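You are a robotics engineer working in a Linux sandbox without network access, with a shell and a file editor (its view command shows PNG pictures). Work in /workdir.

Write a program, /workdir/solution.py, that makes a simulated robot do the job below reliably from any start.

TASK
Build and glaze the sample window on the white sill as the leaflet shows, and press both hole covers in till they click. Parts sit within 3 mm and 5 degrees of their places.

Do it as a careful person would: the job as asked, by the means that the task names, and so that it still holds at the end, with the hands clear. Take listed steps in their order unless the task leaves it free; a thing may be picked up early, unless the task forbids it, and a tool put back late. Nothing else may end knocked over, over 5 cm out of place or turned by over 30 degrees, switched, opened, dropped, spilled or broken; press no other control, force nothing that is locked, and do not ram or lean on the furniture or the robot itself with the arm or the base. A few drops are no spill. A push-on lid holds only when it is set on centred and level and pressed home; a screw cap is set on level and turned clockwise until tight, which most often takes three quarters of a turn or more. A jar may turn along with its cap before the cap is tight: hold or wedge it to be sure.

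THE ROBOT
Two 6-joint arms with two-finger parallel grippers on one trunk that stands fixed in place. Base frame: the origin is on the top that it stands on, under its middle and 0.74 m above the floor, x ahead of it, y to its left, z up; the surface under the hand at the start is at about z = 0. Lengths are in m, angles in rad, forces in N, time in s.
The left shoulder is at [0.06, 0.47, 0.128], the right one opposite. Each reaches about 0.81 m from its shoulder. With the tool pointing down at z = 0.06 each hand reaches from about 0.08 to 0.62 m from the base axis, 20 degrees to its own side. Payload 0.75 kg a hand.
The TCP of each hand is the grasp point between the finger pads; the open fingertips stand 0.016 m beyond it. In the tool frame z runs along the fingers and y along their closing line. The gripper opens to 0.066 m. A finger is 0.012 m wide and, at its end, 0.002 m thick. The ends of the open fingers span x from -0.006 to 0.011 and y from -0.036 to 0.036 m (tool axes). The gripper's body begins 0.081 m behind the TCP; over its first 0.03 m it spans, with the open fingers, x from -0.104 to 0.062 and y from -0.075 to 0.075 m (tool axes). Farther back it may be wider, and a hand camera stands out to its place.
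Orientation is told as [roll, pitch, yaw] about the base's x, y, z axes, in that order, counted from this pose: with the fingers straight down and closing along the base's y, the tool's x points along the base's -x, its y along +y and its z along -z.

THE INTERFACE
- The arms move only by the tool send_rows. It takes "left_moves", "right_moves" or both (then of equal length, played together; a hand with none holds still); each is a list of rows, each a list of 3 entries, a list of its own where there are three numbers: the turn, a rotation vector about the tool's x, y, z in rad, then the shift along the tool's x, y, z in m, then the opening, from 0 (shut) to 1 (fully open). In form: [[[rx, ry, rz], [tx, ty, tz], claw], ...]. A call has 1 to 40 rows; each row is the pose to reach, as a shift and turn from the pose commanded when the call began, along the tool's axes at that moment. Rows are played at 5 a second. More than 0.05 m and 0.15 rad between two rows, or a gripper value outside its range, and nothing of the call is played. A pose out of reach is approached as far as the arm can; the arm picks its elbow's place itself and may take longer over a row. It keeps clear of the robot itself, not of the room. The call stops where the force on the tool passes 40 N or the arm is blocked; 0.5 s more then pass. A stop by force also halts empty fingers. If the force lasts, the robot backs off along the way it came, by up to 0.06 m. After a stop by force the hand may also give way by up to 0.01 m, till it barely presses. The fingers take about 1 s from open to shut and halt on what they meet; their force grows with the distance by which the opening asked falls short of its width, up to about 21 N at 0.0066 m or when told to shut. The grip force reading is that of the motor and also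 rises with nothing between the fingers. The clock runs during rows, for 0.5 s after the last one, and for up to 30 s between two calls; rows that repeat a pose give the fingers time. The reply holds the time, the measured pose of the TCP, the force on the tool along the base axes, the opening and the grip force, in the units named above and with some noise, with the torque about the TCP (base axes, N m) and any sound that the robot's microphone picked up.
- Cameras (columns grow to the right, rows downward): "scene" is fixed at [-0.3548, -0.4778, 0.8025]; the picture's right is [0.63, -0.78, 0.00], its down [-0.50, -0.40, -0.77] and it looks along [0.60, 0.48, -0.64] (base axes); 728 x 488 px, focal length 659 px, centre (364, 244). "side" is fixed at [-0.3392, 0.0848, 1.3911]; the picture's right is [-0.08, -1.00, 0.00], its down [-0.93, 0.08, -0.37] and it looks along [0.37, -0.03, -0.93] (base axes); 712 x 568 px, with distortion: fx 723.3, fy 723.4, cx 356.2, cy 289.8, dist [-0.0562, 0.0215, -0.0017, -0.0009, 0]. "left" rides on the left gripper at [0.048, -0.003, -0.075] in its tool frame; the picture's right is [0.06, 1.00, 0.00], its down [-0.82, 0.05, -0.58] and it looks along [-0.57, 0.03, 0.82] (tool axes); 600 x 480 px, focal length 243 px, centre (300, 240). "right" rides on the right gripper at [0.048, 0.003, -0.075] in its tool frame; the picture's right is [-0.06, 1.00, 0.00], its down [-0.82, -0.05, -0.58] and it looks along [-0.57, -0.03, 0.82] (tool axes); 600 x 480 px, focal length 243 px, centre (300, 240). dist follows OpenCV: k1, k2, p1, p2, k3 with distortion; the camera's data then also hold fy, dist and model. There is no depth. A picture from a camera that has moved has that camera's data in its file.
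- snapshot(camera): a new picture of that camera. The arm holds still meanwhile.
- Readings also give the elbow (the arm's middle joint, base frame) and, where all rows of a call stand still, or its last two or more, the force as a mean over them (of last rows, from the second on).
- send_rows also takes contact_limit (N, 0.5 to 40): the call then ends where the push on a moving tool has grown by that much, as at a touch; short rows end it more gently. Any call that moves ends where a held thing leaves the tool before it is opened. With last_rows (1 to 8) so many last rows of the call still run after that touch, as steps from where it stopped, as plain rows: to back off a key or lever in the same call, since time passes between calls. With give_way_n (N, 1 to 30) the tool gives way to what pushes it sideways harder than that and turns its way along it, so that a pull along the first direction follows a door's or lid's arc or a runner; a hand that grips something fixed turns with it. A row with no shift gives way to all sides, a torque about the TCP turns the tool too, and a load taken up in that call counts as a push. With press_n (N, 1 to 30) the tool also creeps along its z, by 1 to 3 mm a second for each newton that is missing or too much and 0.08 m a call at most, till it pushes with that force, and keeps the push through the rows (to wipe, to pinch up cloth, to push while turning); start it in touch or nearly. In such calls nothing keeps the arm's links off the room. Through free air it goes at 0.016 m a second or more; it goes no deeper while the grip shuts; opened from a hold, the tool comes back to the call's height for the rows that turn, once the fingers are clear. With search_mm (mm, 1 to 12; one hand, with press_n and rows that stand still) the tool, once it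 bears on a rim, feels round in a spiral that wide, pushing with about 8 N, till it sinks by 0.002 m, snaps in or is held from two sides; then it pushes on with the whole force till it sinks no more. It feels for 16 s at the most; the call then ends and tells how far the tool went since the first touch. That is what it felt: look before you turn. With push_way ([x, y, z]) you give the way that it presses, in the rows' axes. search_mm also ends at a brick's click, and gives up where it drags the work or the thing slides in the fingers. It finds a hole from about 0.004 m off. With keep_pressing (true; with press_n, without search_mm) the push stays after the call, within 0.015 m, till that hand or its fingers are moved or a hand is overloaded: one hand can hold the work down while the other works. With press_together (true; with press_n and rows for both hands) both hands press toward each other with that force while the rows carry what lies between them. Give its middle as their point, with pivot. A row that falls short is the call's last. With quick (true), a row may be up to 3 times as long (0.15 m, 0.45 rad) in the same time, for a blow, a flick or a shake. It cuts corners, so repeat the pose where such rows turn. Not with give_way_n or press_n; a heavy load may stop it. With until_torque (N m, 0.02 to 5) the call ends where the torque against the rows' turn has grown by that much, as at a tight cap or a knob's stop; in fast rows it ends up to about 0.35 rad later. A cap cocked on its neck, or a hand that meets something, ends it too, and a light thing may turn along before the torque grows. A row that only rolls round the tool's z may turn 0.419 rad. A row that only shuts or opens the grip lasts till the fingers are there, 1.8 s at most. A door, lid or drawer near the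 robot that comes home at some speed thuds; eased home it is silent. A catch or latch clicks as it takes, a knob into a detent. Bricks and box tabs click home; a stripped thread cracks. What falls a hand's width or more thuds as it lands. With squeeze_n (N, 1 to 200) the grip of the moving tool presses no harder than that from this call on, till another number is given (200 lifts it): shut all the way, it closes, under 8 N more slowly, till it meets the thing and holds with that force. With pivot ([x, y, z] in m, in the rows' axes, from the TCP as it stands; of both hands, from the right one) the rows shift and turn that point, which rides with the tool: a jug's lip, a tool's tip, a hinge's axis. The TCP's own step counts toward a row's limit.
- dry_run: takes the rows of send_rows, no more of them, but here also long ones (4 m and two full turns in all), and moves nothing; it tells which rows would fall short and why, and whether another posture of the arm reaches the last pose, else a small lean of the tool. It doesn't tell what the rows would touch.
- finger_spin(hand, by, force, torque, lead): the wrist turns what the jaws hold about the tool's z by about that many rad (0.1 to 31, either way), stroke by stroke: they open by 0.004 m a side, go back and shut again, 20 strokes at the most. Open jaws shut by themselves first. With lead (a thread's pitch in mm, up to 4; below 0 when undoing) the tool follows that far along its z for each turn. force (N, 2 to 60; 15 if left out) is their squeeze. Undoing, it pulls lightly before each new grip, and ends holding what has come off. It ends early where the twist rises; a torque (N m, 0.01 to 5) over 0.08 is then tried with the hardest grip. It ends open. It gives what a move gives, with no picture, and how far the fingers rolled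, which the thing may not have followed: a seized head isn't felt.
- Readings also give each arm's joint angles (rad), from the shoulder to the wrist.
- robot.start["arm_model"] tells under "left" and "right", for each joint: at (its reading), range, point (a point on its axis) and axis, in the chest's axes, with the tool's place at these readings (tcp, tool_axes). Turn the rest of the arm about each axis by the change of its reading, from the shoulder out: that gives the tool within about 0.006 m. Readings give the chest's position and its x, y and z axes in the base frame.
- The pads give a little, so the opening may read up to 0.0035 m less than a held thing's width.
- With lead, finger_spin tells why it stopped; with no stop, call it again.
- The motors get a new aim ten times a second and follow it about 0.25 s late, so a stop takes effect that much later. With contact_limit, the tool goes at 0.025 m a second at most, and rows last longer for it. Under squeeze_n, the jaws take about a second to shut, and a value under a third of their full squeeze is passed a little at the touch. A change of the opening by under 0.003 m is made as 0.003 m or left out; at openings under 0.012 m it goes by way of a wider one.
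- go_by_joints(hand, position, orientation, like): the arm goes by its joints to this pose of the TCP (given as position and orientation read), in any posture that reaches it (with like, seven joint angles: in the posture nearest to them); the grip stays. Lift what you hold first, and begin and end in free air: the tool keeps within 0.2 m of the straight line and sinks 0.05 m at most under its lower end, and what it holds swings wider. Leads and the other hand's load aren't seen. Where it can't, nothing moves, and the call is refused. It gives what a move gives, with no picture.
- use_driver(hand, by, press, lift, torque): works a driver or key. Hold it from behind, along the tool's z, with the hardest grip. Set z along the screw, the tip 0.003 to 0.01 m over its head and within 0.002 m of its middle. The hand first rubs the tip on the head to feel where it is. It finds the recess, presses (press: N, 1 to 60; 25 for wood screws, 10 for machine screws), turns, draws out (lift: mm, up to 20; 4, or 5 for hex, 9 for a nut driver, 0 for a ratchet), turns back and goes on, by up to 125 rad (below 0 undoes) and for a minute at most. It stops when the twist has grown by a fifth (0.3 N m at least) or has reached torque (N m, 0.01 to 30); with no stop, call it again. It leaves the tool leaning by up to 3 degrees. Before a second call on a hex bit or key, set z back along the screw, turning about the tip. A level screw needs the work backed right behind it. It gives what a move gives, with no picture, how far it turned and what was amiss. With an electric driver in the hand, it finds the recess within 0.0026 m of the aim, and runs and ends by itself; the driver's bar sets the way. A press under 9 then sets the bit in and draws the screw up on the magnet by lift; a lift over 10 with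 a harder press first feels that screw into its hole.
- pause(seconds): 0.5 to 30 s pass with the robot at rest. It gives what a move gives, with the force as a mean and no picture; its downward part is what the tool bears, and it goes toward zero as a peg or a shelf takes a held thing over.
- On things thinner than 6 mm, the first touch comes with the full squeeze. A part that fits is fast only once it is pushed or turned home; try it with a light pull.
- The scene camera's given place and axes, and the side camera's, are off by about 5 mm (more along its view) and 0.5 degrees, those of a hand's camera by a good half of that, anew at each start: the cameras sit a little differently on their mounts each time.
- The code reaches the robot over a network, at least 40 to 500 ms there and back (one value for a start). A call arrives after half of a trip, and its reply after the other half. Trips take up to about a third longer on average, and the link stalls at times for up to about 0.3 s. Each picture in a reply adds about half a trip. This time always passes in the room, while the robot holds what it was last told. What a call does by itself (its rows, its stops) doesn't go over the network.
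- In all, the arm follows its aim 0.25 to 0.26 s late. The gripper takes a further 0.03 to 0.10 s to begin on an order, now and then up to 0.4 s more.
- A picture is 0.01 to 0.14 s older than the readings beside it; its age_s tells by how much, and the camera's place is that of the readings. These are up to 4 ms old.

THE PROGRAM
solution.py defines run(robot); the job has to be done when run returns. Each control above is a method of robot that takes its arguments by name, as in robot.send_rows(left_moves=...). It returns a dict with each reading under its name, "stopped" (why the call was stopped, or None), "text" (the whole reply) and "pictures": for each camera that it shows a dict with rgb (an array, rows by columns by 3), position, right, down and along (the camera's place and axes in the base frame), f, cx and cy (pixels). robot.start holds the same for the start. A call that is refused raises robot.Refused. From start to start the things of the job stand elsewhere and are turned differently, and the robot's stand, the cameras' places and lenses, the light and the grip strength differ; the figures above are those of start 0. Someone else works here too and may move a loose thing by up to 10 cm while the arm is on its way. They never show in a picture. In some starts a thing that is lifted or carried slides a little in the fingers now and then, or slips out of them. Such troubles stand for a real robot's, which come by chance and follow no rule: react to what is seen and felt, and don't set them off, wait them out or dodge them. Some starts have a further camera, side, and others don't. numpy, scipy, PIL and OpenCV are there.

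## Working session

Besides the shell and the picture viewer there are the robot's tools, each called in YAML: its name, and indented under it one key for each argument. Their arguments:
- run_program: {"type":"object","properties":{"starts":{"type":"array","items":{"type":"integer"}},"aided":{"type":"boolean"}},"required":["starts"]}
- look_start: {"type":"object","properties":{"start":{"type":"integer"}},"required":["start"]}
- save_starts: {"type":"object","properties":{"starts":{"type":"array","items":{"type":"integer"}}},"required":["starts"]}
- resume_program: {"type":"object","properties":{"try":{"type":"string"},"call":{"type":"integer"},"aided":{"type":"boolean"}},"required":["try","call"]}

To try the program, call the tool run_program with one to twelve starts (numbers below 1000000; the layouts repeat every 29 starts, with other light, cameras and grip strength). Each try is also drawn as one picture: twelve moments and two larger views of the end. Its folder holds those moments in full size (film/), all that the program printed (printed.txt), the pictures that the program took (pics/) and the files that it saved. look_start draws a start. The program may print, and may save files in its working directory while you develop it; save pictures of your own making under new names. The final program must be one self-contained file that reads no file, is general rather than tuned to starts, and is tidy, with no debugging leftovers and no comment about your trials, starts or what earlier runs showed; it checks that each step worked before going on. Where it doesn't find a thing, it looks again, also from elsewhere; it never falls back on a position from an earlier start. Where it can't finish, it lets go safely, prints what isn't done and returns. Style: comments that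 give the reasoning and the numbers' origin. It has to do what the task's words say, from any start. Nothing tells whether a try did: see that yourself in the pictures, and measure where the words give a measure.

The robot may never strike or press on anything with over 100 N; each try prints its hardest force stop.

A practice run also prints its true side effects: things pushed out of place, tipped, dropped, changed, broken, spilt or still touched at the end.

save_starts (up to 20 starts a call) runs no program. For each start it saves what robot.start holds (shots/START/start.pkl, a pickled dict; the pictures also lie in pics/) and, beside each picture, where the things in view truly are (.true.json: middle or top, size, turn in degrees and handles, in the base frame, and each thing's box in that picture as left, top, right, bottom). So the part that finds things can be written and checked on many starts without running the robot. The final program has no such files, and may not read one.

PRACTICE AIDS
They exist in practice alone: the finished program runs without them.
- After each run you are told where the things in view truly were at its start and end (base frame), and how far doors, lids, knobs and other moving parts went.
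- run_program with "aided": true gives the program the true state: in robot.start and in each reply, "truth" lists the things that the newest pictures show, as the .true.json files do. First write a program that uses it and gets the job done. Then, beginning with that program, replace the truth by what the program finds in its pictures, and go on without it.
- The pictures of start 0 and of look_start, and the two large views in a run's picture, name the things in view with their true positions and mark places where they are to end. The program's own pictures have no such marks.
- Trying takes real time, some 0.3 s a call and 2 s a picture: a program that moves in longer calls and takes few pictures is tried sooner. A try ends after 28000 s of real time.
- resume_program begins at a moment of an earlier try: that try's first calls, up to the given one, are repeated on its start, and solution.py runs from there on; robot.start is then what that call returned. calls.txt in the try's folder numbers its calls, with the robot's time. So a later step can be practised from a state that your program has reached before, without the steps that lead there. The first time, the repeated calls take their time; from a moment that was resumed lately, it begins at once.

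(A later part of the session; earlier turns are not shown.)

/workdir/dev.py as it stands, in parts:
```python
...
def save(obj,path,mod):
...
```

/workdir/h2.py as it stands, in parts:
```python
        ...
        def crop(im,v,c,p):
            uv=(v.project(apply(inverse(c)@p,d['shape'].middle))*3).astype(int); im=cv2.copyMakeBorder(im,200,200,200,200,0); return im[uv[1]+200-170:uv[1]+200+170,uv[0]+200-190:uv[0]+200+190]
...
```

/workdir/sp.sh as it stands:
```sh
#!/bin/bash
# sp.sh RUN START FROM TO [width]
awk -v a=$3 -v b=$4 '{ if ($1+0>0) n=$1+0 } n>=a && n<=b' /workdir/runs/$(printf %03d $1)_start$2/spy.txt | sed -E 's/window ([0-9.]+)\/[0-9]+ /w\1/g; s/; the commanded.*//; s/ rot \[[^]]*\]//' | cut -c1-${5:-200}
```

```bash
cd /workdir; ./sp.sh 37 14 722 2000 230 | head -90; cat src/80_plan.py src/85_places.py src/95_job.py
```

```text
  722 l dz 4.0 miss [2.0 0.8 0.7] Fz 0  
  723 l dz -11.7 miss [1.4 -0.2 -0.6] Fz 5  
  724 l dz -8.4 miss [2.1 -1.2 7.4] Fz 8  
  725 l dz -10.4 miss [-0.3 -2.7 10.1] Fz 8  
  726 l dz -13.1 miss [-0.2 -2.6 13.0] Fz 10  
  727 l dz -16.0 miss [-0.2 -2.6 15.8] Fz 9  
  728 l dz -18.8 miss [-0.3 -3.0 18.8] Fz 11  
  729 l dz -21.8 miss [0.1 -2.6 21.5] Fz 13  
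  730 l dz -24.5 miss [0.0 -2.7 24.5] Fz 14  
  731 l dz -27.5 miss [-0.6 -3.8 27.3] Fz 14  
  732 l dz -30.3 miss [-0.8 -3.7 30.3] Fz 16  
  733 l dz -33.3 miss [0.8 -3.0 32.9] Fz 17 heard=snap 
734 TROUBLE send_rows was refused: row 1 steps farther than a row can; nothing moved
734 PLAN right hole cover right from [ 342. -162.  168.] tilt 0/0 w 21 pad [0.0 0.0 14.0] cost 0.9 direct (2s, t=933)
  735 l to [339. 449. 292.]  
  736 r to [ 337. -162.  232.]  
  737 _loose hole c 0.64/14 [6.3 0.8 -0.3 -0.0 0.0 -0.1] 
737 MISTAKEN hole cover [-2.4 0.8 16.1 -2.4 -180.0 0.0]
737 PLAN right hole cover right from [ 340. -160.  168.] tilt -67/-55 w 21 pad [0.0 0.0 12.0] cost 22.3 [ 414. -357.] (3s, t=948)
  738 r to [ 292. -175.  189.]  
  739 _loose hole c 0.60/12 [3.2 1.1 0.0 -0.0 -0.0 0.1] 
739 MISTAKEN hole cover [0.1 0.1 -0.1 -0.0 -0.0 0.1]
739 PLAN right hole cover right from [ 349. -159.  168.] tilt -45/-45 w 21 pad [0.0 0.0 5.0] cost 17.3 [154. 173.] (4s, t=955)
  740 r to [ 318. -128.  209.]  
  741 _loose hole c 0.97/11 [0.8 -3.7 0.1 -0.0 0.0 -0.0] 
  742 r dz -16.0 miss [0.1 -0.8 2.0] Fz 1  
  743 r dz -11.9 miss [0.8 -0.3 1.8] Fz 2  
  744 r dz -8.8 miss [-1.3 2.2 3.8] Fz 4  
  745 r dz -3.8 miss [-0.4 2.2 3.4] Fz 14  
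  746 r dz -3.4 miss [-0.5 2.1 3.4] Fz 12  
  747 r dz -3.4 miss [-0.5 2.1 3.4] Fz 13  
  748 _loose hole c 0.84/22 [-0.2 0.5 0.7 0.0 0.0 -0.1] 
  750 grip 0.0 -> 19.5 moved [1.4 -2.4 0.2] 
  751 r dz 16.0 miss [-0.7 0.2 -7.1] Fz -8  
  752 r to [ 347. -136.  226.]  stopped in row 7 (right hand): the force on the tool passed its limit at 49 N (the readings are from after the stop)
  753 r to [ 336. -158.  249.] heard=thud, thud 
753 TROUBLE stopped in row 7 (right hand): the force on the tool passed its limit at 49 N (the readings are from after the stop)
  754 r to [ 334. -171.  269.]  
  756 r to [ 350. -171.  274.]  
  758 r to [ 339. -154.  276.]  
  760 r to [ 294. -204.  181.]  
  762 r to [ 293. -215.  175.]  
  764 r to [ 304. -216.  178.]  
765 search 6 views 8s: hole co [ 228 -189    9] up0.5
765 fallen 5s same
  truth [0.235, 0.169, 0.018] yaw -91.0 tilt 90 [0.005, 0.031]
  truth [0.229, -0.187, 0.018] yaw -91.0 tilt 90 [0.004, 0.032]
765 PLAN right hole cover right from [ 228. -189.    9.] tilt -27/-30 w 21 pad [0.0 0.0 14.0] cost 1.4 direct (0s, t=1002)
  766 r to [ 193. -187.   62.]  
  767 _loose hole c 0.30/11 [-0.2 1.1 -0.0 -0.0 0.0 -1.2] 
767 TROUBLE the hole cover is not where it was
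  truth [0.235, 0.169, 0.018] yaw -91.0 tilt 90 [0.005, 0.031]
  truth [0.229, -0.187, 0.018] yaw -91.0 tilt 90 [0.004, 0.032]
  768 r to [ 229. -180.  186.]  
  770 r to [ 223. -192.  187.]  
  772 r to [ 233. -194.  189.]  
773 search 3 views 2s: hole co MISSING
773 fallen 1s same
  truth [0.235, 0.169, 0.018] yaw -91.0 tilt 90 [0.005, 0.031]
  truth [0.229, -0.187, 0.018] yaw -91.0 tilt 90 [0.004, 0.032]
  774 r to [ 345. -452.  285.]  
  775 l to [ 207. -118.  170.]  
  777 l to [ 201. -104.  163.]  
  779 l to [214. -99. 162.]  
780 search 6 views 0s: hole co MISSING
780 fallen 1s same
  truth [0.235, 0.169, 0.018] yaw -91.0 tilt 90 [0.005, 0.031]
  truth [0.229, -0.187, 0.018] yaw -91.0 tilt 90 [0.004, 0.032]
  781 l to [114. 106. 217.]  
  783 l to [ 52. 262. 221.]  
  786 l to [218. 256. 220.]  
  788 l to [413. 134. 222.]  
  790 l to [521. 361. 214.]  
  792 l to [311. 443. 221.]  
  794 l to [361. 363. 219.]  
  796 l to [339. 451. 286.]  
  797 r to [ 105. -108.  219.]  
  799 r to [  44. -228.  213.]  
  802 r to [ 220. -258.  220.]  
  804 r to [ 409. -138.  217.]  
  806 r to [ 520. -366.  213.]  
  808 r to [ 311. -454.  221.]  
  810 r to [ 363. -362.  218.]  
811 search 20 views 1s: hole co MISSING
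811 fallen 6s [ 355. -134.  113.] tilt 94
  truth [0.235, 0.169, 0.018] yaw -91.0 tilt 90 [0.005, 0.031]
  truth [0.229, -0.187, 0.018] yaw -91.0 tilt 90 [0.004, 0.032]
811 NO PLAN right hole cover (10s)
811 TROUBLE no hand can bring it to its place
  truth [0.235, 0.169, 0.018] yaw -91.0 tilt 90 [0.005, 0.031]


# ---------------------------------------------------------------------------
# Choosing how to carry a part
# ---------------------------------------------------------------------------

PAD = np.array([3.5, 0, 10]) * MM       # the middle of the pads' contact, in the tool frame
TIPS = np.array([3.5, 0, 16.3]) * MM    # and of the shut fingertips
BACK_OFF = 0.045        # a grasp is begun and ended this far back along the fingers
SPARE = 0.014           # how much wider than a part the fingers open
X, Y, Z = np.eye(3)
SLIDE = np.stack(grid((-33, 28), (-78, -39, 0, 39, 78), (-108, -73)), 1) * MM


class Grasps:
    """The ways to hold a shape: tool poses in its frame, with their widths and costs.

    A family is a closing line, the width along it, and places (mm) for the pads with a cost
    each. The hand may come from any side round the closing line, either way round."""

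    def __init__(self, shape, *families):
        rows = []
        for line, width, places in families:
            first = np.cross(line, Z) if abs(line[2]) < 0.5 else X
            for angle, sign, (*place, cost) in itertools.product(np.arange(0, 360, 7.5) * DEG, (-1, 1), places):
                ahead = np.cos(angle) * first + np.sin(angle) * np.cross(line, first)
                tool = np.eye(4)
                tool[:3, :3] = np.stack([np.cross(sign * line, ahead), sign * line, ahead], 1)
                tool[:3, 3] = np.array(place) * MM - tool[:3, :3] @ PAD
                rows.append((tool, width * MM, cost))
        tools, widths, costs = map(np.array, zip(*rows))
        local = apply(inverse(tools), shape.skin)
        local[..., 1] = np.abs(local[..., 1])
        keep = box_distance(local, BODY_BOXES) > 0.003
        self.tools, self.widths, self.costs = tools[keep], widths[keep], costs[keep]


def post_grasps(shape):
    """Across the flat sides; over the grooves' lips only if the post lies on a flat side."""
    middle, width = shape.middle[0] / MM, (shape.high[0] - shape.low[0]) / MM
    return Grasps(shape, (Y, 36, [(0, 0, 66, 0), (0, 0, 86, 1), (0, 0, 52, 1)]),
                  (X, width, [(middle, y, z, 2) for y in (-9, 9) for z in (52, 84)]))


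GRASPS = {
    SPIGOT: Grasps(SPIGOT, (X, 16, [(0, y, z, 0.1 * abs(y)) for y in (-6, 0, 6) for z in (16, 30)]),
                   (Y, 28, [(x, 0, z, 0.25 * abs(x)) for x in (-4, 0, 4) for z in (16, 30)])),
    BLOCK: Grasps(BLOCK, (X, 26, [(0, y, z, cost) for y in (-5.5, 5.5) for z, cost in ((13, 0), (6, 1))]),
                  (Y, 22, [(0, 0, 5, 2), (-7, 0, 10, 2), (7, 0, 10, 2), (0, 0, 12, 2)])),
    STILE: post_grasps(STILE), MULLION: post_grasps(MULLION),
    RAIL: Grasps(RAIL, (Y, 36, [(0, 0, 23.5, 0)]), (Z, 37, [(0, 0, 18.5, 3)])),
    COVER: Grasps(COVER, (X, 21, [(0, 0, 14, 0), (0, 0, 12, 0.5), (0, 0, 5, 3)])),
}
for pane in PANES:
    GRASPS[pane] = Grasps(pane, (Y, 5.5, [(x, 0, z, 0.02 * abs(x) + cost) for x in (-14, 0, 14)
                                          for z, cost in ((62, 0), (84, 1))]))


def symmetries(shape):
    """The turns that leave a part the same, as far as they give the hand new ways to take it."""
    angles = {STILE: [0], COVER: range(0, 180, 15)}.get(shape, [0, 180])
    turns = turn(2, np.array(angles) * DEG)
    if shape is SPIGOT:
        turns = np.vstack([turns, shift(z=shape.high[2]) @ turn(0, np.pi) @ turns])
    return turns


class Stop:
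    """Poses where a part could be taken or left, and what each grasp would cost there.

    rise is how far it has to go straight up to be free. costs[arm, pose, grasp] holds what
    reach and tilt tell at once; exact() adds the costly check against the things around."""

    def __init__(self, room, thing, grasps, poses, rise, spare=SPARE, wanted=None, failed=()):
        self.room, self.grasps, self.poses, self.rise, self.spare = room, grasps, np.array(poses), rise, spare
        self.points = room.obstacles(thing)
        self.known = {}
        self.costs = np.full((2, len(self.poses), len(self.grasps.tools)), np.inf, np.float32)
        upright = self.poses[:, 2, :3] @ -self.grasps.tools[:, :3, 2].T
        for a, arm in enumerate(room.arms):
            i, k = np.nonzero((upright > np.cos(70 * DEG)) & (True if wanted is None else wanted[a]))
            tools = self.poses[i] @ self.grasps.tools[k]
            joints = arm.solve(self.way(tools))
            ok = in_range(joints).all(0)
            ok[ok] = hand_height(tools[ok], 0.03) > 1.5 * MM
            # The robot keeps the fingers' slide about 0.1 m off the arm's own upright axis.
            from_foot = norm(apply(tools, SLIDE)[..., :2] - arm.shoulder[:2]).min(-1)
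            ok &= from_foot > 0.085
            # A nearly straight elbow and a joint near its stop both follow small steps poorly.
            tilt = np.arccos(np.minimum(upright[i, k], 1))
            cost = (tilt ** 2 + 3 * tilt ** 4 + 2 * np.maximum(0.85 - joints[..., 2].min(0), 0)
                    + 2 * np.maximum(0.25 - np.minimum(joints - JOINT_LOW, JOINT_HIGH - joints).min((0, 2)), 0)
                    + ramp(from_foot, 0.115, 0.085))
            for tool in [tool for by, tool in failed if by is arm]:
                cost += 2 * ramp((tools[:, :3, :3] * tool[:3, :3]).sum((1, 2)), 2.7, 3)      # within 30 degrees
            self.costs[a, i[ok], k[ok]] = cost[ok]
        self.rough = self.costs.min(1)

    def way(self, tools):
        return np.array([tools, tools @ shift(z=-BACK_OFF), shift(z=self.rise) @ tools])

    def exact(self, a, i, k):
        if (a, i, k) not in self.known:
            arm, ends = self.room.arms[a], self.way(self.poses[i] @ self.grasps.tools[k])
            tools = np.vstack([ends, (ends[0] + ends[1:]) / 2])
            room = self.room.clearance(arm, arm.solve(tools), self.points, self.grasps.widths[k] + self.spare)
            crowding = ramp(room, 0.02, 0).sum() * 0.3
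            free = room.min() > -0.5 * MM
            inward = arm.shoulder[:2] - ends[0, :2, 3]
            if free and norm(inward) < 0.21:
                # Near its own foot the robot has a say. The aim leads the hand by some millimetres.
                free = arm.allowed(shift(*(inward / norm(inward) * 3 * MM), -3 * MM) @ ends[0])
            self.known[a, i, k] = self.costs[a, i, k] + crowding if free else np.inf
        return self.known[a, i, k]

    def best(self, a, k):
        """The pose that suits this arm and grasp best, and its exact cost."""
        index, cost = cheapest(self.costs[a, :, k], lambda i: self.exact(a, i, k), 12)
        return (self.poses[index[0]] if index else None), cost

    def usable(self, count, also=0.0):
        """For each arm and grasp, the exact cost at its best pose; only the count cheapest
        of each arm are worked out, and the others read infinite."""
        out = np.full(self.rough.shape, np.inf)
        for a, rough in enumerate(self.rough + self.grasps.costs + also):
            for k in np.argsort(rough)[:min(np.isfinite(rough).sum(), 12 * count)]:
                out[a, k] = self.best(a, k)[1] + self.grasps.costs[k]
                if np.isfinite(out[a]).sum() >= count:
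                    break
        return out


def cheapest(rough, exact, patience):
    """The index with the least exact cost, trying them by their rough cost, which is never more."""
    best, least = None, np.inf
    for flat in np.argsort(rough, axis=None)[:patience]:
        index = np.unravel_index(flat, rough.shape)
        if rough[index] >= least:
            break
        cost = exact(*index)
        if cost < least:
            best, least = index, cost
    return best, least


def free_poses(room, thing, rest):
    """Poses on the table with room all round, where both arms can get, and what their crowding costs."""
    spots = grid(np.arange(0.09, 0.5, 0.03), np.arange(-0.36, 0.361, 0.03), np.arange(0, 360, 30) * DEG)
    poses = flat_pose(*spots) @ rest
    outline = apply(poses, box_skin(np.stack([thing.shape.low, thing.shape.high], 1), 0.05))
    points = room.obstacles(thing)
    gaps = cKDTree(points[points[:, 2] < 0.2, :2]).query(outline[..., :2])[0].min(1)
    return poses[gaps > 0.02], 1.5 * ramp(gaps[gaps > 0.02], 0.07, 0.02)


def resting_place(room, arm):
    """Where the hand can set down what it holds, the way it holds it now; None if nowhere.
    Fingers that reach below the part have to let it go a little above the table."""
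    thing, a = arm.holding, room.arms.index(arm)
    grasp = types.SimpleNamespace(tools=inverse(thing.in_hand)[None], widths=[arm.gap])
    for rest, lift in itertools.product(RESTS[thing.shape], (0, 0.004, 0.009)):
        poses, crowded = free_poses(room, thing, shift(z=lift) @ rest)
        table = Stop(room, thing, grasp, poses, 0.015)
        extra = crowded + 3 * norm(poses[:, :2, 3] - arm.pose()[:2, 3])
        best, _ = cheapest(table.costs[a, :, 0] + extra, lambda i: table.exact(a, i, 0) + extra[i], 80)
        if best:
            return poses[best[0]]
    return None


def plan_shove(room, thing):
    """An arm, and the tool poses by which its shut fingertips push a part 7 cm clear of what
    it lies against; None if there is no such way."""
    points, outline = room.obstacles(thing), apply(thing.pose, thing.shape.corners) - thing.middle()
    sides, fores, rolls = grid([-0.4, 0, 0.4], [-0.4, 0, 0.4], np.arange(4) * np.pi / 2)
    options = []
    for heading in turn(2, np.arange(0, 360, 15) * DEG):
        way = heading[:3, 0]
        gaps = part_clearance(thing.shape, shift(*np.outer(way, np.arange(8) * 0.01)) @ thing.pose, points)
        if gaps.min() < min(gaps[0], 0) - 2 * MM or gaps[-1] < gaps[0] + 0.005:
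            continue
        tips = thing.middle() + way * ((outline @ way).min() - 0.014) + Z * (outline[:, 2].min() + 0.008)
        starts = shift(*tips) @ heading @ turn(0, sides) @ turn(1, fores) @ turn(2, rolls) @ TOOL_DOWN @ shift(*-TIPS)
        steps = shift(*(np.outer(way, [0, 0, 0.04, 0.08, 0.07]) + np.outer(Z, [0.05, 0, 0, 0, 0.05])))
        costs = sides ** 2 + fores ** 2 + 2 * ramp(gaps[-1], 0.03, 0)
        options += [(cost, arm, steps @ start) for cost, start in zip(costs, starts) for arm in room.arms]
    for _, arm, tools in sorted(options, key=lambda option: option[0]):
        joints = arm.solve(tools)
        if in_range(joints).all() and room.clearance(arm, joints, points, 0.0).min() > 0:
            return arm, tools
    return None


class Carry:
    """One arm takes the part, seen as standing at start, with grasp and leaves it at pose.
    place is set if that is its seat."""

    def __init__(self, planner, a, k, pose, cost, place=None):
        self.thing, self.arm = planner.thing, planner.room.arms[a]
        self.grasp, self.width = planner.grasps.tools[k], planner.grasps.widths[k]
        self.start, self.rise = planner.start.best(a, k)[0], planner.start.rise
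        self.pose, self.cost, self.place = pose, cost, place


class Planner:
    """The next carry that brings a part nearer to its place."""

    def __init__(self, room, thing, place, seat):
        self.room, self.thing, self.place = room, thing, place
        self.grasps = GRASPS[thing.shape]
        rise = 0.035 if thing.shape in PANES else 0.015
        if norm(thing.middle() - apply(seat, thing.shape.middle)) < 0.03:
            rise = place.entry + 0.01       # it already sits in its place, but badly
        self.start = Stop(room, thing, self.grasps, thing.pose @ symmetries(thing.shape), rise, failed=thing.failed)
        seats = seat @ symmetries(COVER) if thing.shape is COVER else [seat]
        self.goal = Stop(room, thing, self.grasps, seats, place.entry + 0.01, place.spare)

    def direct(self):
        start, goal, own = self.start, self.goal, self.grasps.costs
        best, cost = cheapest(start.rough + goal.rough + own,
                              lambda a, k: start.best(a, k)[1] + goal.best(a, k)[1] + own[k], 250)
        return best and Carry(self, *best, goal.best(*best)[0], cost, self.place)

    def by_the_table(self, rest, onward=True):
        """Set the part down on that rest; if onward, where the same or the other hand can then
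        take it as its place needs."""
        poses, crowded = free_poses(self.room, self.thing, rest)
        tilts = np.arccos(np.clip(rest[2, :3] @ -self.grasps.tools[:, :3, 2].T, -1, 1))
        legs = [stop.usable(count, 3 * tilts ** 4) for stop, count in ((self.start, 14), (self.goal, 8))[:1 + onward]]
        table = Stop(self.room, self.thing, self.grasps, poses, 0.015, wanted=np.isfinite(legs).any(0))
        rough = [table.costs + leg[:, None] for leg in legs]

        def leg(n, i):
            return cheapest(rough[n][:, i], lambda a, k: table.exact(a, i, k) + legs[n][a, k], 6)

        best, cost = cheapest(sum(costs.min((0, 2), initial=np.inf) for costs in rough) + crowded,
                              lambda i: sum(leg(n, i)[1] for n in range(len(legs))) + crowded[i], 80)
        # Each further carry takes time and may drop the part.
        return best and Carry(self, *leg(0, best[0])[0], poses[best[0]], cost + (1.5 if onward else 10))

    def choose(self):
        """None if there is no way."""
        shape, carries = self.thing.shape, [self.direct()]
        # A pane stands on the bare table only as long as nothing touches it, so that is a last resort.
        if not carries[0] or (carries[0].cost > 2.2 and shape not in PANES):
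            carries.append(self.by_the_table(RESTS[shape][0]))
        # Else bring a fallen part nearer to upright, or at least to where there is room to do so.
        upright = self.start.poses[:, 2, 2].max()
        for rest in sorted(RESTS[shape], key=lambda pose: -pose[2, 2]):
            if not any(carries) and upright < 0.9 and rest[2, 2] > upright - 0.3:
                carries.append(self.by_the_table(rest, onward=False))
        return min(filter(None, carries), key=lambda carry: carry.cost, default=None)


# ---------------------------------------------------------------------------
# The window, as the leaflet shows it
# ---------------------------------------------------------------------------

class Place:
    """Where a part belongs, in the sill's frame (mm).

    entry: how far over its seat it first meets what takes it. spare: how much wider than the
    part the fingers may open there."""

    def __init__(self, name, shape, y, z, yaw, entry, spare=12):
        self.name, self.shape, self.entry, self.spare = name, shape, entry * MM, spare * MM
        self.pose = shift(0, y * MM, z * MM) @ turn(2, yaw * DEG)
        self.watched = shape in (*PANES, RAIL)
        self.thing = None       # the part, once it is home


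def window():
    """The places in the leaflet's order. Left is the robot's left, toward +y."""
    posts = {'left': SOCKET_Y, 'middle': 0, 'right': -SOCKET_Y}
    block_z = SILL_TOP - RECESS_DEPTH
    rail_z = SILL_TOP + POST_HEIGHT - RAIL_SHOULDER
    places = [Place(f'{side} spigot', SPIGOT, y, SILL_TOP - SOCKET_DEPTH, 90, SOCKET_DEPTH)
              for side, y in posts.items()]
    places += [Place(f'setting block {n + 1}', BLOCK, y, block_z, 90, RECESS_DEPTH, spare=3.5)
               for n, y in enumerate(reversed(RECESS_Y))]
    places += [Place(f'{side} stile', STILE, posts[side], SILL_TOP, yaw, 46 - SOCKET_DEPTH)
               for side, yaw in (('left', -90), ('right', 90))]
    places.append(Place('mullion', MULLION, 0, SILL_TOP, 90, 46 - SOCKET_DEPTH))
    pane_z = block_z + 7.7
    places += [Place(shape.name, shape, y / 2, pane_z, 90, SILL_TOP + POST_HEIGHT - pane_z)
               for shape, y in ((GREEN_PANE, SOCKET_Y), (BLUE_PANE, -SOCKET_Y))]
    places.append(Place('head rail', RAIL, 0, rail_z, 90, RAIL_SHOULDER))
    # Till it is pressed, a cover rests on its catch, 2 mm short of home.
    places += [Place(f'{side} hole cover', COVER, posts[side], rail_z + RAIL_TOP - COVER_STEM + 2, 0, COVER_STEM - 2)
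               for side in ('left', 'right')]
    return places


# ---------------------------------------------------------------------------
# The job
# ---------------------------------------------------------------------------

class Job:
    def __init__(self, robot):
        self.room = Room(robot)
        self.survey = Survey(self.room)
        self.places = window()
        self.hands = Hands(self.room, self.survey.jig, self.places)
        self.latest = None      # the part that was last taken

    def planner(self, part, place):
        return Planner(self.room, part, place, self.survey.jig.pose @ place.pose)

    def plan(self, place, own):
        """The next carry toward bringing one of the parts own to this place; None if there is none."""
        room = self.room
        for part in own:
            carry = self.planner(part, place).choose()
            if carry:
                return carry
        # If it is only that other parts stand too close for the hand, set one aside.
        skin = apply(own[0].pose, place.shape.skin)
        gaps = {other: box_distance(apply(inverse(other.pose), skin), other.shape.bulk)
                for other in self.survey.parts if not other.fixed and other is not own[0]}
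        near = [other for other in sorted(gaps, key=gaps.get) if gaps[other] < 0.08]
        everything, room.things = room.things, [thing for thing in room.things if thing not in near]
        helps = near and self.planner(own[0], place).choose()
        room.things = everything
        for other in near if helps else []:
            its_place = next(p for p in self.places if p.shape is other.shape and not p.thing)
            carry = self.planner(other, its_place).by_the_table(RESTS[other.shape][0])
            if carry:
                return carry
        return None

    def step(self, place):
        """One carry toward filling this place."""
        hands, room = self.hands, self.room
        for arm in room.arms:
            hands.recover(arm)
        self.survey.find_missing()
        # Like parts are shared out from left to right, as their places are.
        own = sorted((part for part in self.survey.parts if part.shape is place.shape and not part.fixed),
                     key=lambda part: (part is not self.latest, -part.middle()[1]))
        carry = self.plan(place, own)
        if not carry:
            return hands.shove(own[0])
        thing = self.latest = carry.thing
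        try:
            if not hands.take(carry):
                return
        except Trouble:
            thing.failed.append((carry.arm, carry.start @ carry.grasp))
            raise
        thing.failed.clear()
        if not carry.place:
            return hands.set_down(carry.arm, carry.pose)
        heard = room.link.clicks
        hands.seat(carry.arm, carry.pose, place)
        if place.shape is COVER:
            hands.press(carry.arm, place, heard)
        thing.fixed, place.thing = True, thing

    def fill(self, place):
        for _ in range(12):
            if place.thing:
                return
            try:
                self.step(place)
            except Trouble as trouble:
                print(f'{place.name}: {trouble}')
        if not place.thing:
            raise Hopeless(f'the {place.name} could not be seated')

    def finish(self):
        for arm in self.room.arms:
            try:
                self.hands.recover(arm)
                self.room.park(arm)
            except (Trouble, Hopeless) as trouble:
                print(f'The {arm.side} hand could not be put away: {trouble}')

    def run(self):
        try:
            if self.survey.calibration is None:
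                self.survey.run()
            for place in self.places:
                self.fill(place)
        except Exception as trouble:    # whatever it is, the hands must still be put away
            print(f'Stopped: {trouble!r}')
        self.finish()
        undone = [place.name for place in self.places if not place.thing]
        print('Not done: ' + ', '.join(undone) if undone else 'The window is built and both covers have clicked.')


def run(robot):
    Job(robot).run()
```

```bash
cd /workdir; python -c "
from PIL import Image
ims=[Image.open('runs/037_start14/o%03d.jpg'%n).crop((300,100,900,700)) for n in (587,656,640,530,670,684)]
w,h=ims[0].size
S=Image.new('RGB',(3*w,2*h))
for i,im in enumerate(ims): S.paste(im,((i%3)*w,(i//3)*h))
S.resize((1500,1000)).save('v/a.png')
"; ./sp.sh 37 11 0 2000 200 | grep -B22 -A6 "shifted too far" | cut -c1-190;  ./sp.sh 37 15 0 2000 200 | grep -B14 -A6 "shifted too far"| cut -c1-190
```

```text
  610 seated w0.82[0.3 -0.2 0.3] hole c 0.94/26 [-0.3 -0.5 0.5 -0.0 -0.1 -0.0] 
  612 grip 0.0 -> 0.0 moved [0.7 -0.9 0.8] 
  614 l dz -17.8 miss [-0.3 -0.6 0.3] Fz 4  
  615 l dz -11.3 miss [0.1 -0.8 0.4] Fz 5  
  616 l dz -9.4 miss [0.8 -1.0 2.9] Fz 11  
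  617 l dz -5.9 miss [1.7 -1.2 5.2] Fz 14  
  618 l dz -8.2 miss [1.9 -0.8 7.9] Fz 15 heard=snap 
  619 l dz 35.1 miss [-0.8 1.0 -2.8] Fz -6  
  truth [0.342, 0.097, 0.168] yaw 58.0 tilt 0 [0.16, 0.176]
633 PLAN right hole cover right from [ 160. -557.    8.] tilt 15/15 w 21 pad [0.0 0.0 14.0] cost 0.8 direct (3s, t=799)
  634 l to [343. 451. 291.]  
  635 r to [ 177. -566.   67.]  
  636 _loose hole c 0.99/29 [1.0 0.7 -0.2 -0.0 -0.0 -0.0] 
  637 r dz -21.3 miss [0.8 0.3 0.5] Fz 6  
  638 r dz -14.0 miss [-0.1 1.2 0.6] Fz 5  
  639 r dz -10.2 miss [0.4 -0.3 -0.4] Fz 4  
  640 _loose hole c 0.83/35 [-0.3 0.4 0.8 0.0 0.0 -0.5] 
  642 grip 0.0 -> 19.3 moved [-0.3 0.9 -0.8] 
  643 r dz 15.0 miss [-0.4 1.0 -0.7] Fz -8  
  644 r to [ 344. -263.  220.]  
  645 held w0.77[0.4 -0.2 -1.6] hole c 0.86/21 [-0.6 0.1 0.4 -0.0 -0.1 -0.0] slid [-0.7 0.2 -0.1] AT [1.6 -4.9 40.1 -0.7 -1.1 -0.7] TRUE [ 3 -5 39] t1
645 INTRUSION 3.3
645 TROUBLE the right hole cover has shifted too far in the fingers
  646 r to [ 213. -271.   62.]  
  647 held hole c 0.89/21 [-0.2 0.0 0.2 -0.0 -0.0 -0.0] slid [-0.2 0.1 -0.0]
  648 r dz -23.0 miss [0.6 -2.3 -0.2] Fz 5  
  649 r dz -9.8 miss [-0.8 -0.0 -0.2] Fz 5  
  650 r dz -8.8 miss [0.8 0.5 0.9] Fz 12  
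  652 grip 34.3 -> 34.5 moved [0.0 0.4 0.1] 
117 fallen 0s same
  truth [0.542, -0.318, 0.008] yaw -101.0 tilt 90 [0.0, 0.016]
117 PLAN middle spigot right from [ 540. -314.    9.] tilt -45/-45 w 28 pad [-4.0 0.0 16.0] cost 6.0 direct (1s, t=162)
  118 r to [ 507. -310.   58.]  
  119 _loose spigot 0.77/81 [-0.3 -0.2 1.3 -0.0 -0.1 -0.0] 
  120 r dz -22.1 miss [0.4 1.5 -0.5] Fz 4  
  121 r dz -9.4 miss [-0.2 0.7 -0.3] Fz 4  
  122 r dz -6.7 miss [0.7 0.8 0.3] Fz 4  
  123 _loose spigot 0.77/106 [0.5 0.2 0.3 0.0 0.0 -0.2] 
  125 grip 0.0 -> 27.0 moved [1.4 0.5 0.7] 
  126 r dz 15.0 miss [-0.4 0.4 -1.4] Fz -7  
  127 r to [339.  13. 104.]  
  128 held w0.81[-0.1 0.7 -0.4] spigot 0.61/60 [-1.5 0.0 0.1 0.2 0.3 0.1] slid [-1.0 1.2 0.3] AT [2.0 0.3 60.2 0.5 -1.2 0.3] TRUE [ 0  1 60] t1
128 INTRUSION 4.6
128 TROUBLE the middle spigot has shifted too far in the fingers
  129 r to [ 162. -176.   66.]  
  130 held spigot 0.67/65 [-0.1 0.1 0.0 0.3 0.1 0.0] slid [-0.1 0.1 0.1]
  131 r dz -23.2 miss [0.8 -0.1 -0.1] Fz 4  
  132 r dz -9.9 miss [0.5 0.7 -0.6] Fz 3  
  133 r dz -8.4 miss [0.2 0.2 1.3] Fz 7  
  135 grip 42.0 -> 42.0 moved [0.0 0.1 0.1] 
```

View /workdir/v/a.png

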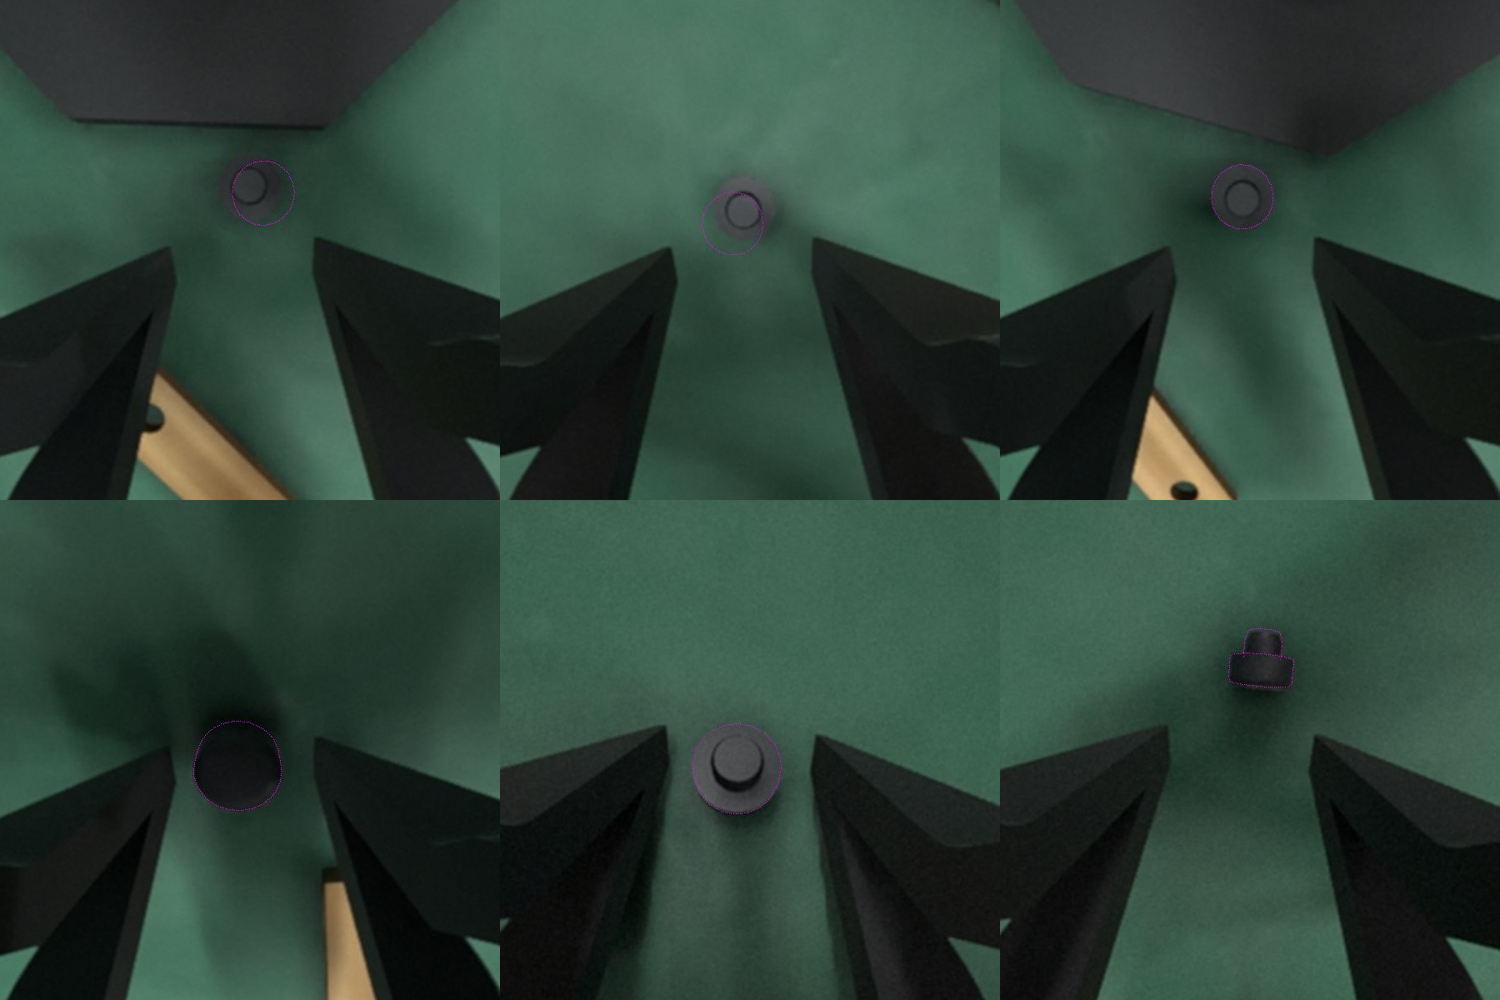

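```bash
cd /workdir; for f in runs/03[0-7]*/spy.txt; do awk '/PLAN/{p=$3" "$4" "$5; match($0,/tilt [-0-9\/]+/); t=substr($0,RSTART,RLENGTH)} /INTRUSION/{if($3>1.2) print p,t,$3}' $f | sed "s/^/$(echo $f | cut -c6-16) /" ; done | sort -k1,1 | awk '{k=$1" "$2" "$3" "$4; if(k!=l) print; l=k}' | head -50; cat src/10_geom.py | sed -n 1,150p
```

```text
031_start20 blue pane left tilt -30/-30 2.5
031_start20 left hole cover tilt 0/0 1.9
031_start22 setting block 3 tilt 8/8 1.5
031_start25 setting block 4 tilt -15/-15 1.6
031_start26 blue pane left tilt -30/-30 2.3
033_start18 middle spigot right tilt -15/-15 1.4
037_start10 left hole cover tilt -12/-45 1.9
037_start10 right hole cover tilt 8/8 2.3
037_start10 setting block 3 tilt -15/-15 1.4
037_start11 right hole cover tilt 15/15 3.3
037_start15 blue pane left tilt -30/-30 1.9
037_start15 middle spigot right tilt -45/-45 4.6
import functools
import itertools
import re
import types

import cv2
import numpy as np
from scipy.spatial import cKDTree
from scipy.spatial.transform import Rotation

MM = 1e-3
DEG = np.pi / 180


class Trouble(Exception):
    """A step did not work out; the text says what was seen or felt."""


class Hopeless(Exception):
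    """There is no point in trying again."""


# ---------------------------------------------------------------------------
# Rigid poses: 4 x 4 matrices, singly or in stacks
# ---------------------------------------------------------------------------

def turn(axis, angle):
    """Rotation about x (0), y (1) or z (2)."""
    angle = np.asarray(angle, float)
    m = np.tile(np.eye(4), angle.shape + (1, 1))
    i, j = (axis + 1) % 3, (axis + 2) % 3
    m[..., i, i] = m[..., j, j] = np.cos(angle)
    m[..., j, i] = np.sin(angle)
    m[..., i, j] = -np.sin(angle)
    return m


def shift(x=0.0, y=0.0, z=0.0):
    offset = np.stack(np.broadcast_arrays(x, y, z), -1)
    m = np.tile(np.eye(4), offset.shape[:-1] + (1, 1))
    m[..., :3, 3] = offset
    return m


def flat_pose(x, y, yaw):
    """A pose on the table."""
    return shift(x, y) @ turn(2, yaw)


def inverse(m):
    out = np.zeros_like(m)
    out[..., :3, :3] = np.swapaxes(m[..., :3, :3], -1, -2)
    out[..., :3, 3:] = -out[..., :3, :3] @ m[..., :3, 3:]
    out[..., 3, 3] = 1
    return out


def apply(m, points):
    """Points (n x 3) under one pose, or under each pose of a stack."""
    points = np.asarray(points, float)
    if points.ndim == 1:
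        return m[..., :3, :3] @ points + m[..., :3, 3]
    return points @ np.swapaxes(m[..., :3, :3], -1, -2) + m[..., None, :3, 3]


def from_twist(v):
    """The pose for [shift, rotation vector]."""
    v = np.asarray(v, float)
    m = shift(v[..., 0], v[..., 1], v[..., 2])
    m[..., :3, :3] = Rotation.from_rotvec(v[..., 3:]).as_matrix()
    return m


def to_twist(m):
    return np.concatenate([m[..., :3, 3], Rotation.from_matrix(m[..., :3, :3]).as_rotvec()], -1)


def yaw_of(m):
    return np.arctan2(m[..., 1, 0], m[..., 0, 0])


def norm(v):
    return np.linalg.norm(v, axis=-1)


def grid(*axes):
    """All combinations of the given values, one flat array for each axis."""
    return [a.ravel() for a in np.meshgrid(*axes, indexing='ij')]


def best_of(options, score, enough=np.inf):
    """The best option and its score; the options are worked out only till one is good enough."""
    best, most = None, -np.inf
    for option in options:
        value = score(option)
        if value > most:
            best, most = option, value
        if most >= enough:
            break
    return best, most


TOOL_DOWN = np.diag([-1.0, 1.0, -1.0, 1.0])     # the tool's axes at zero roll, pitch and yaw


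# ---------------------------------------------------------------------------
# Kinematics. Lengths are those of robot.start["arm_model"]; the six joints are
# base, shoulder, elbow, forearm roll, wrist pitch and tool roll.
# ---------------------------------------------------------------------------

UPPER_ARM = (0.06, 0.0, 0.3)
FOREARM = 0.3
HAND_LENGTH = 0.1997        # wrist centre to TCP
# The model's joint ranges less a margin for the offsets that calibration finds. The elbow
# also stays 0.25 rad short of straight and the wrist 0.25 rad off its singular line, and the
# shoulder does not lean so far back that the arm folds onto its own foot.
JOINT_LOW = np.array([-2.9, -0.9, 0.45, -2.0, 0.25, -2.93])
JOINT_HIGH = np.array([2.9, 1.17, 2.85, 2.0, 2.12, 2.93])


def arm_frames(shoulder, q):
    """The frames at the elbow and at the wrist centre, and the tool's pose."""
    q = np.asarray(q, float)
    elbow = shift(*shoulder) @ turn(2, q[..., 0]) @ turn(1, q[..., 1]) @ shift(*UPPER_ARM)
    wrist = elbow @ turn(1, q[..., 2]) @ shift(z=FOREARM)
    hand = wrist @ turn(2, q[..., 3]) @ turn(1, q[..., 4]) @ turn(2, q[..., 5])
    return elbow, wrist, hand @ shift(z=HAND_LENGTH)


def forward(shoulder, q):
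    return arm_frames(shoulder, q)[2]


def solve_joints(shoulder, tool):
    """Elbow-up joint angles for tool poses; NaN where the wrist is out of reach."""
    wrist = tool[..., :3, 3] - tool[..., :3, 2] * HAND_LENGTH - shoulder
    upper, crank = norm(UPPER_ARM), np.arctan2(UPPER_ARM[0], UPPER_ARM[2])
    cosine = ((wrist ** 2).sum(-1) - upper ** 2 - FOREARM ** 2) / (2 * upper * FOREARM)
    bend = np.arccos(np.where(np.abs(cosine) <= 1, cosine, np.nan))
    base = np.arctan2(wrist[..., 1], wrist[..., 0])
    lean = (np.arctan2(norm(wrist[..., :2]), wrist[..., 2]) - crank
            - np.arctan2(FOREARM * np.sin(bend), upper + FOREARM * np.cos(bend)))
    m = turn(1, -(lean + bend + crank)) @ turn(2, -base) @ tool
    return np.stack([base, lean, bend + crank, np.arctan2(m[..., 1, 2], m[..., 0, 2]),
                     np.arccos(np.clip(m[..., 2, 2], -1, 1)),
                     np.arctan2(m[..., 2, 1], -m[..., 2, 0])], -1)


def in_range(q):
    return ((q >= JOINT_LOW) & (q <= JOINT_HIGH)).all(-1)sed: -e expression #1, char 17: unknown option to 's'
sed: -e expression #1, char 17: unknown option to 's'
sed: -e expression #1, char 17: unknown option to 's'
sed: -e expression #1, char 17: unknown option to 's'
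sed: -e expression #1, char 17: unknown option to 's'
sed: -e expression #1, char 17: unknown option to 's'
sed: -e expression #1, char 17: unknown option to 's'
sed: -e expression #1, char 17: unknown option to 's'
sed: -e expression #1, char 17: unknown option to 's'
sed: -e expression #1, char 17: unknown option to 's'
sed: -e expression #1, char 17: unknown option to 's'
sed: -e expression #1, char 17: unknown option to 's'
sed: -e expression #1, char 17: unknown option to 's'
```

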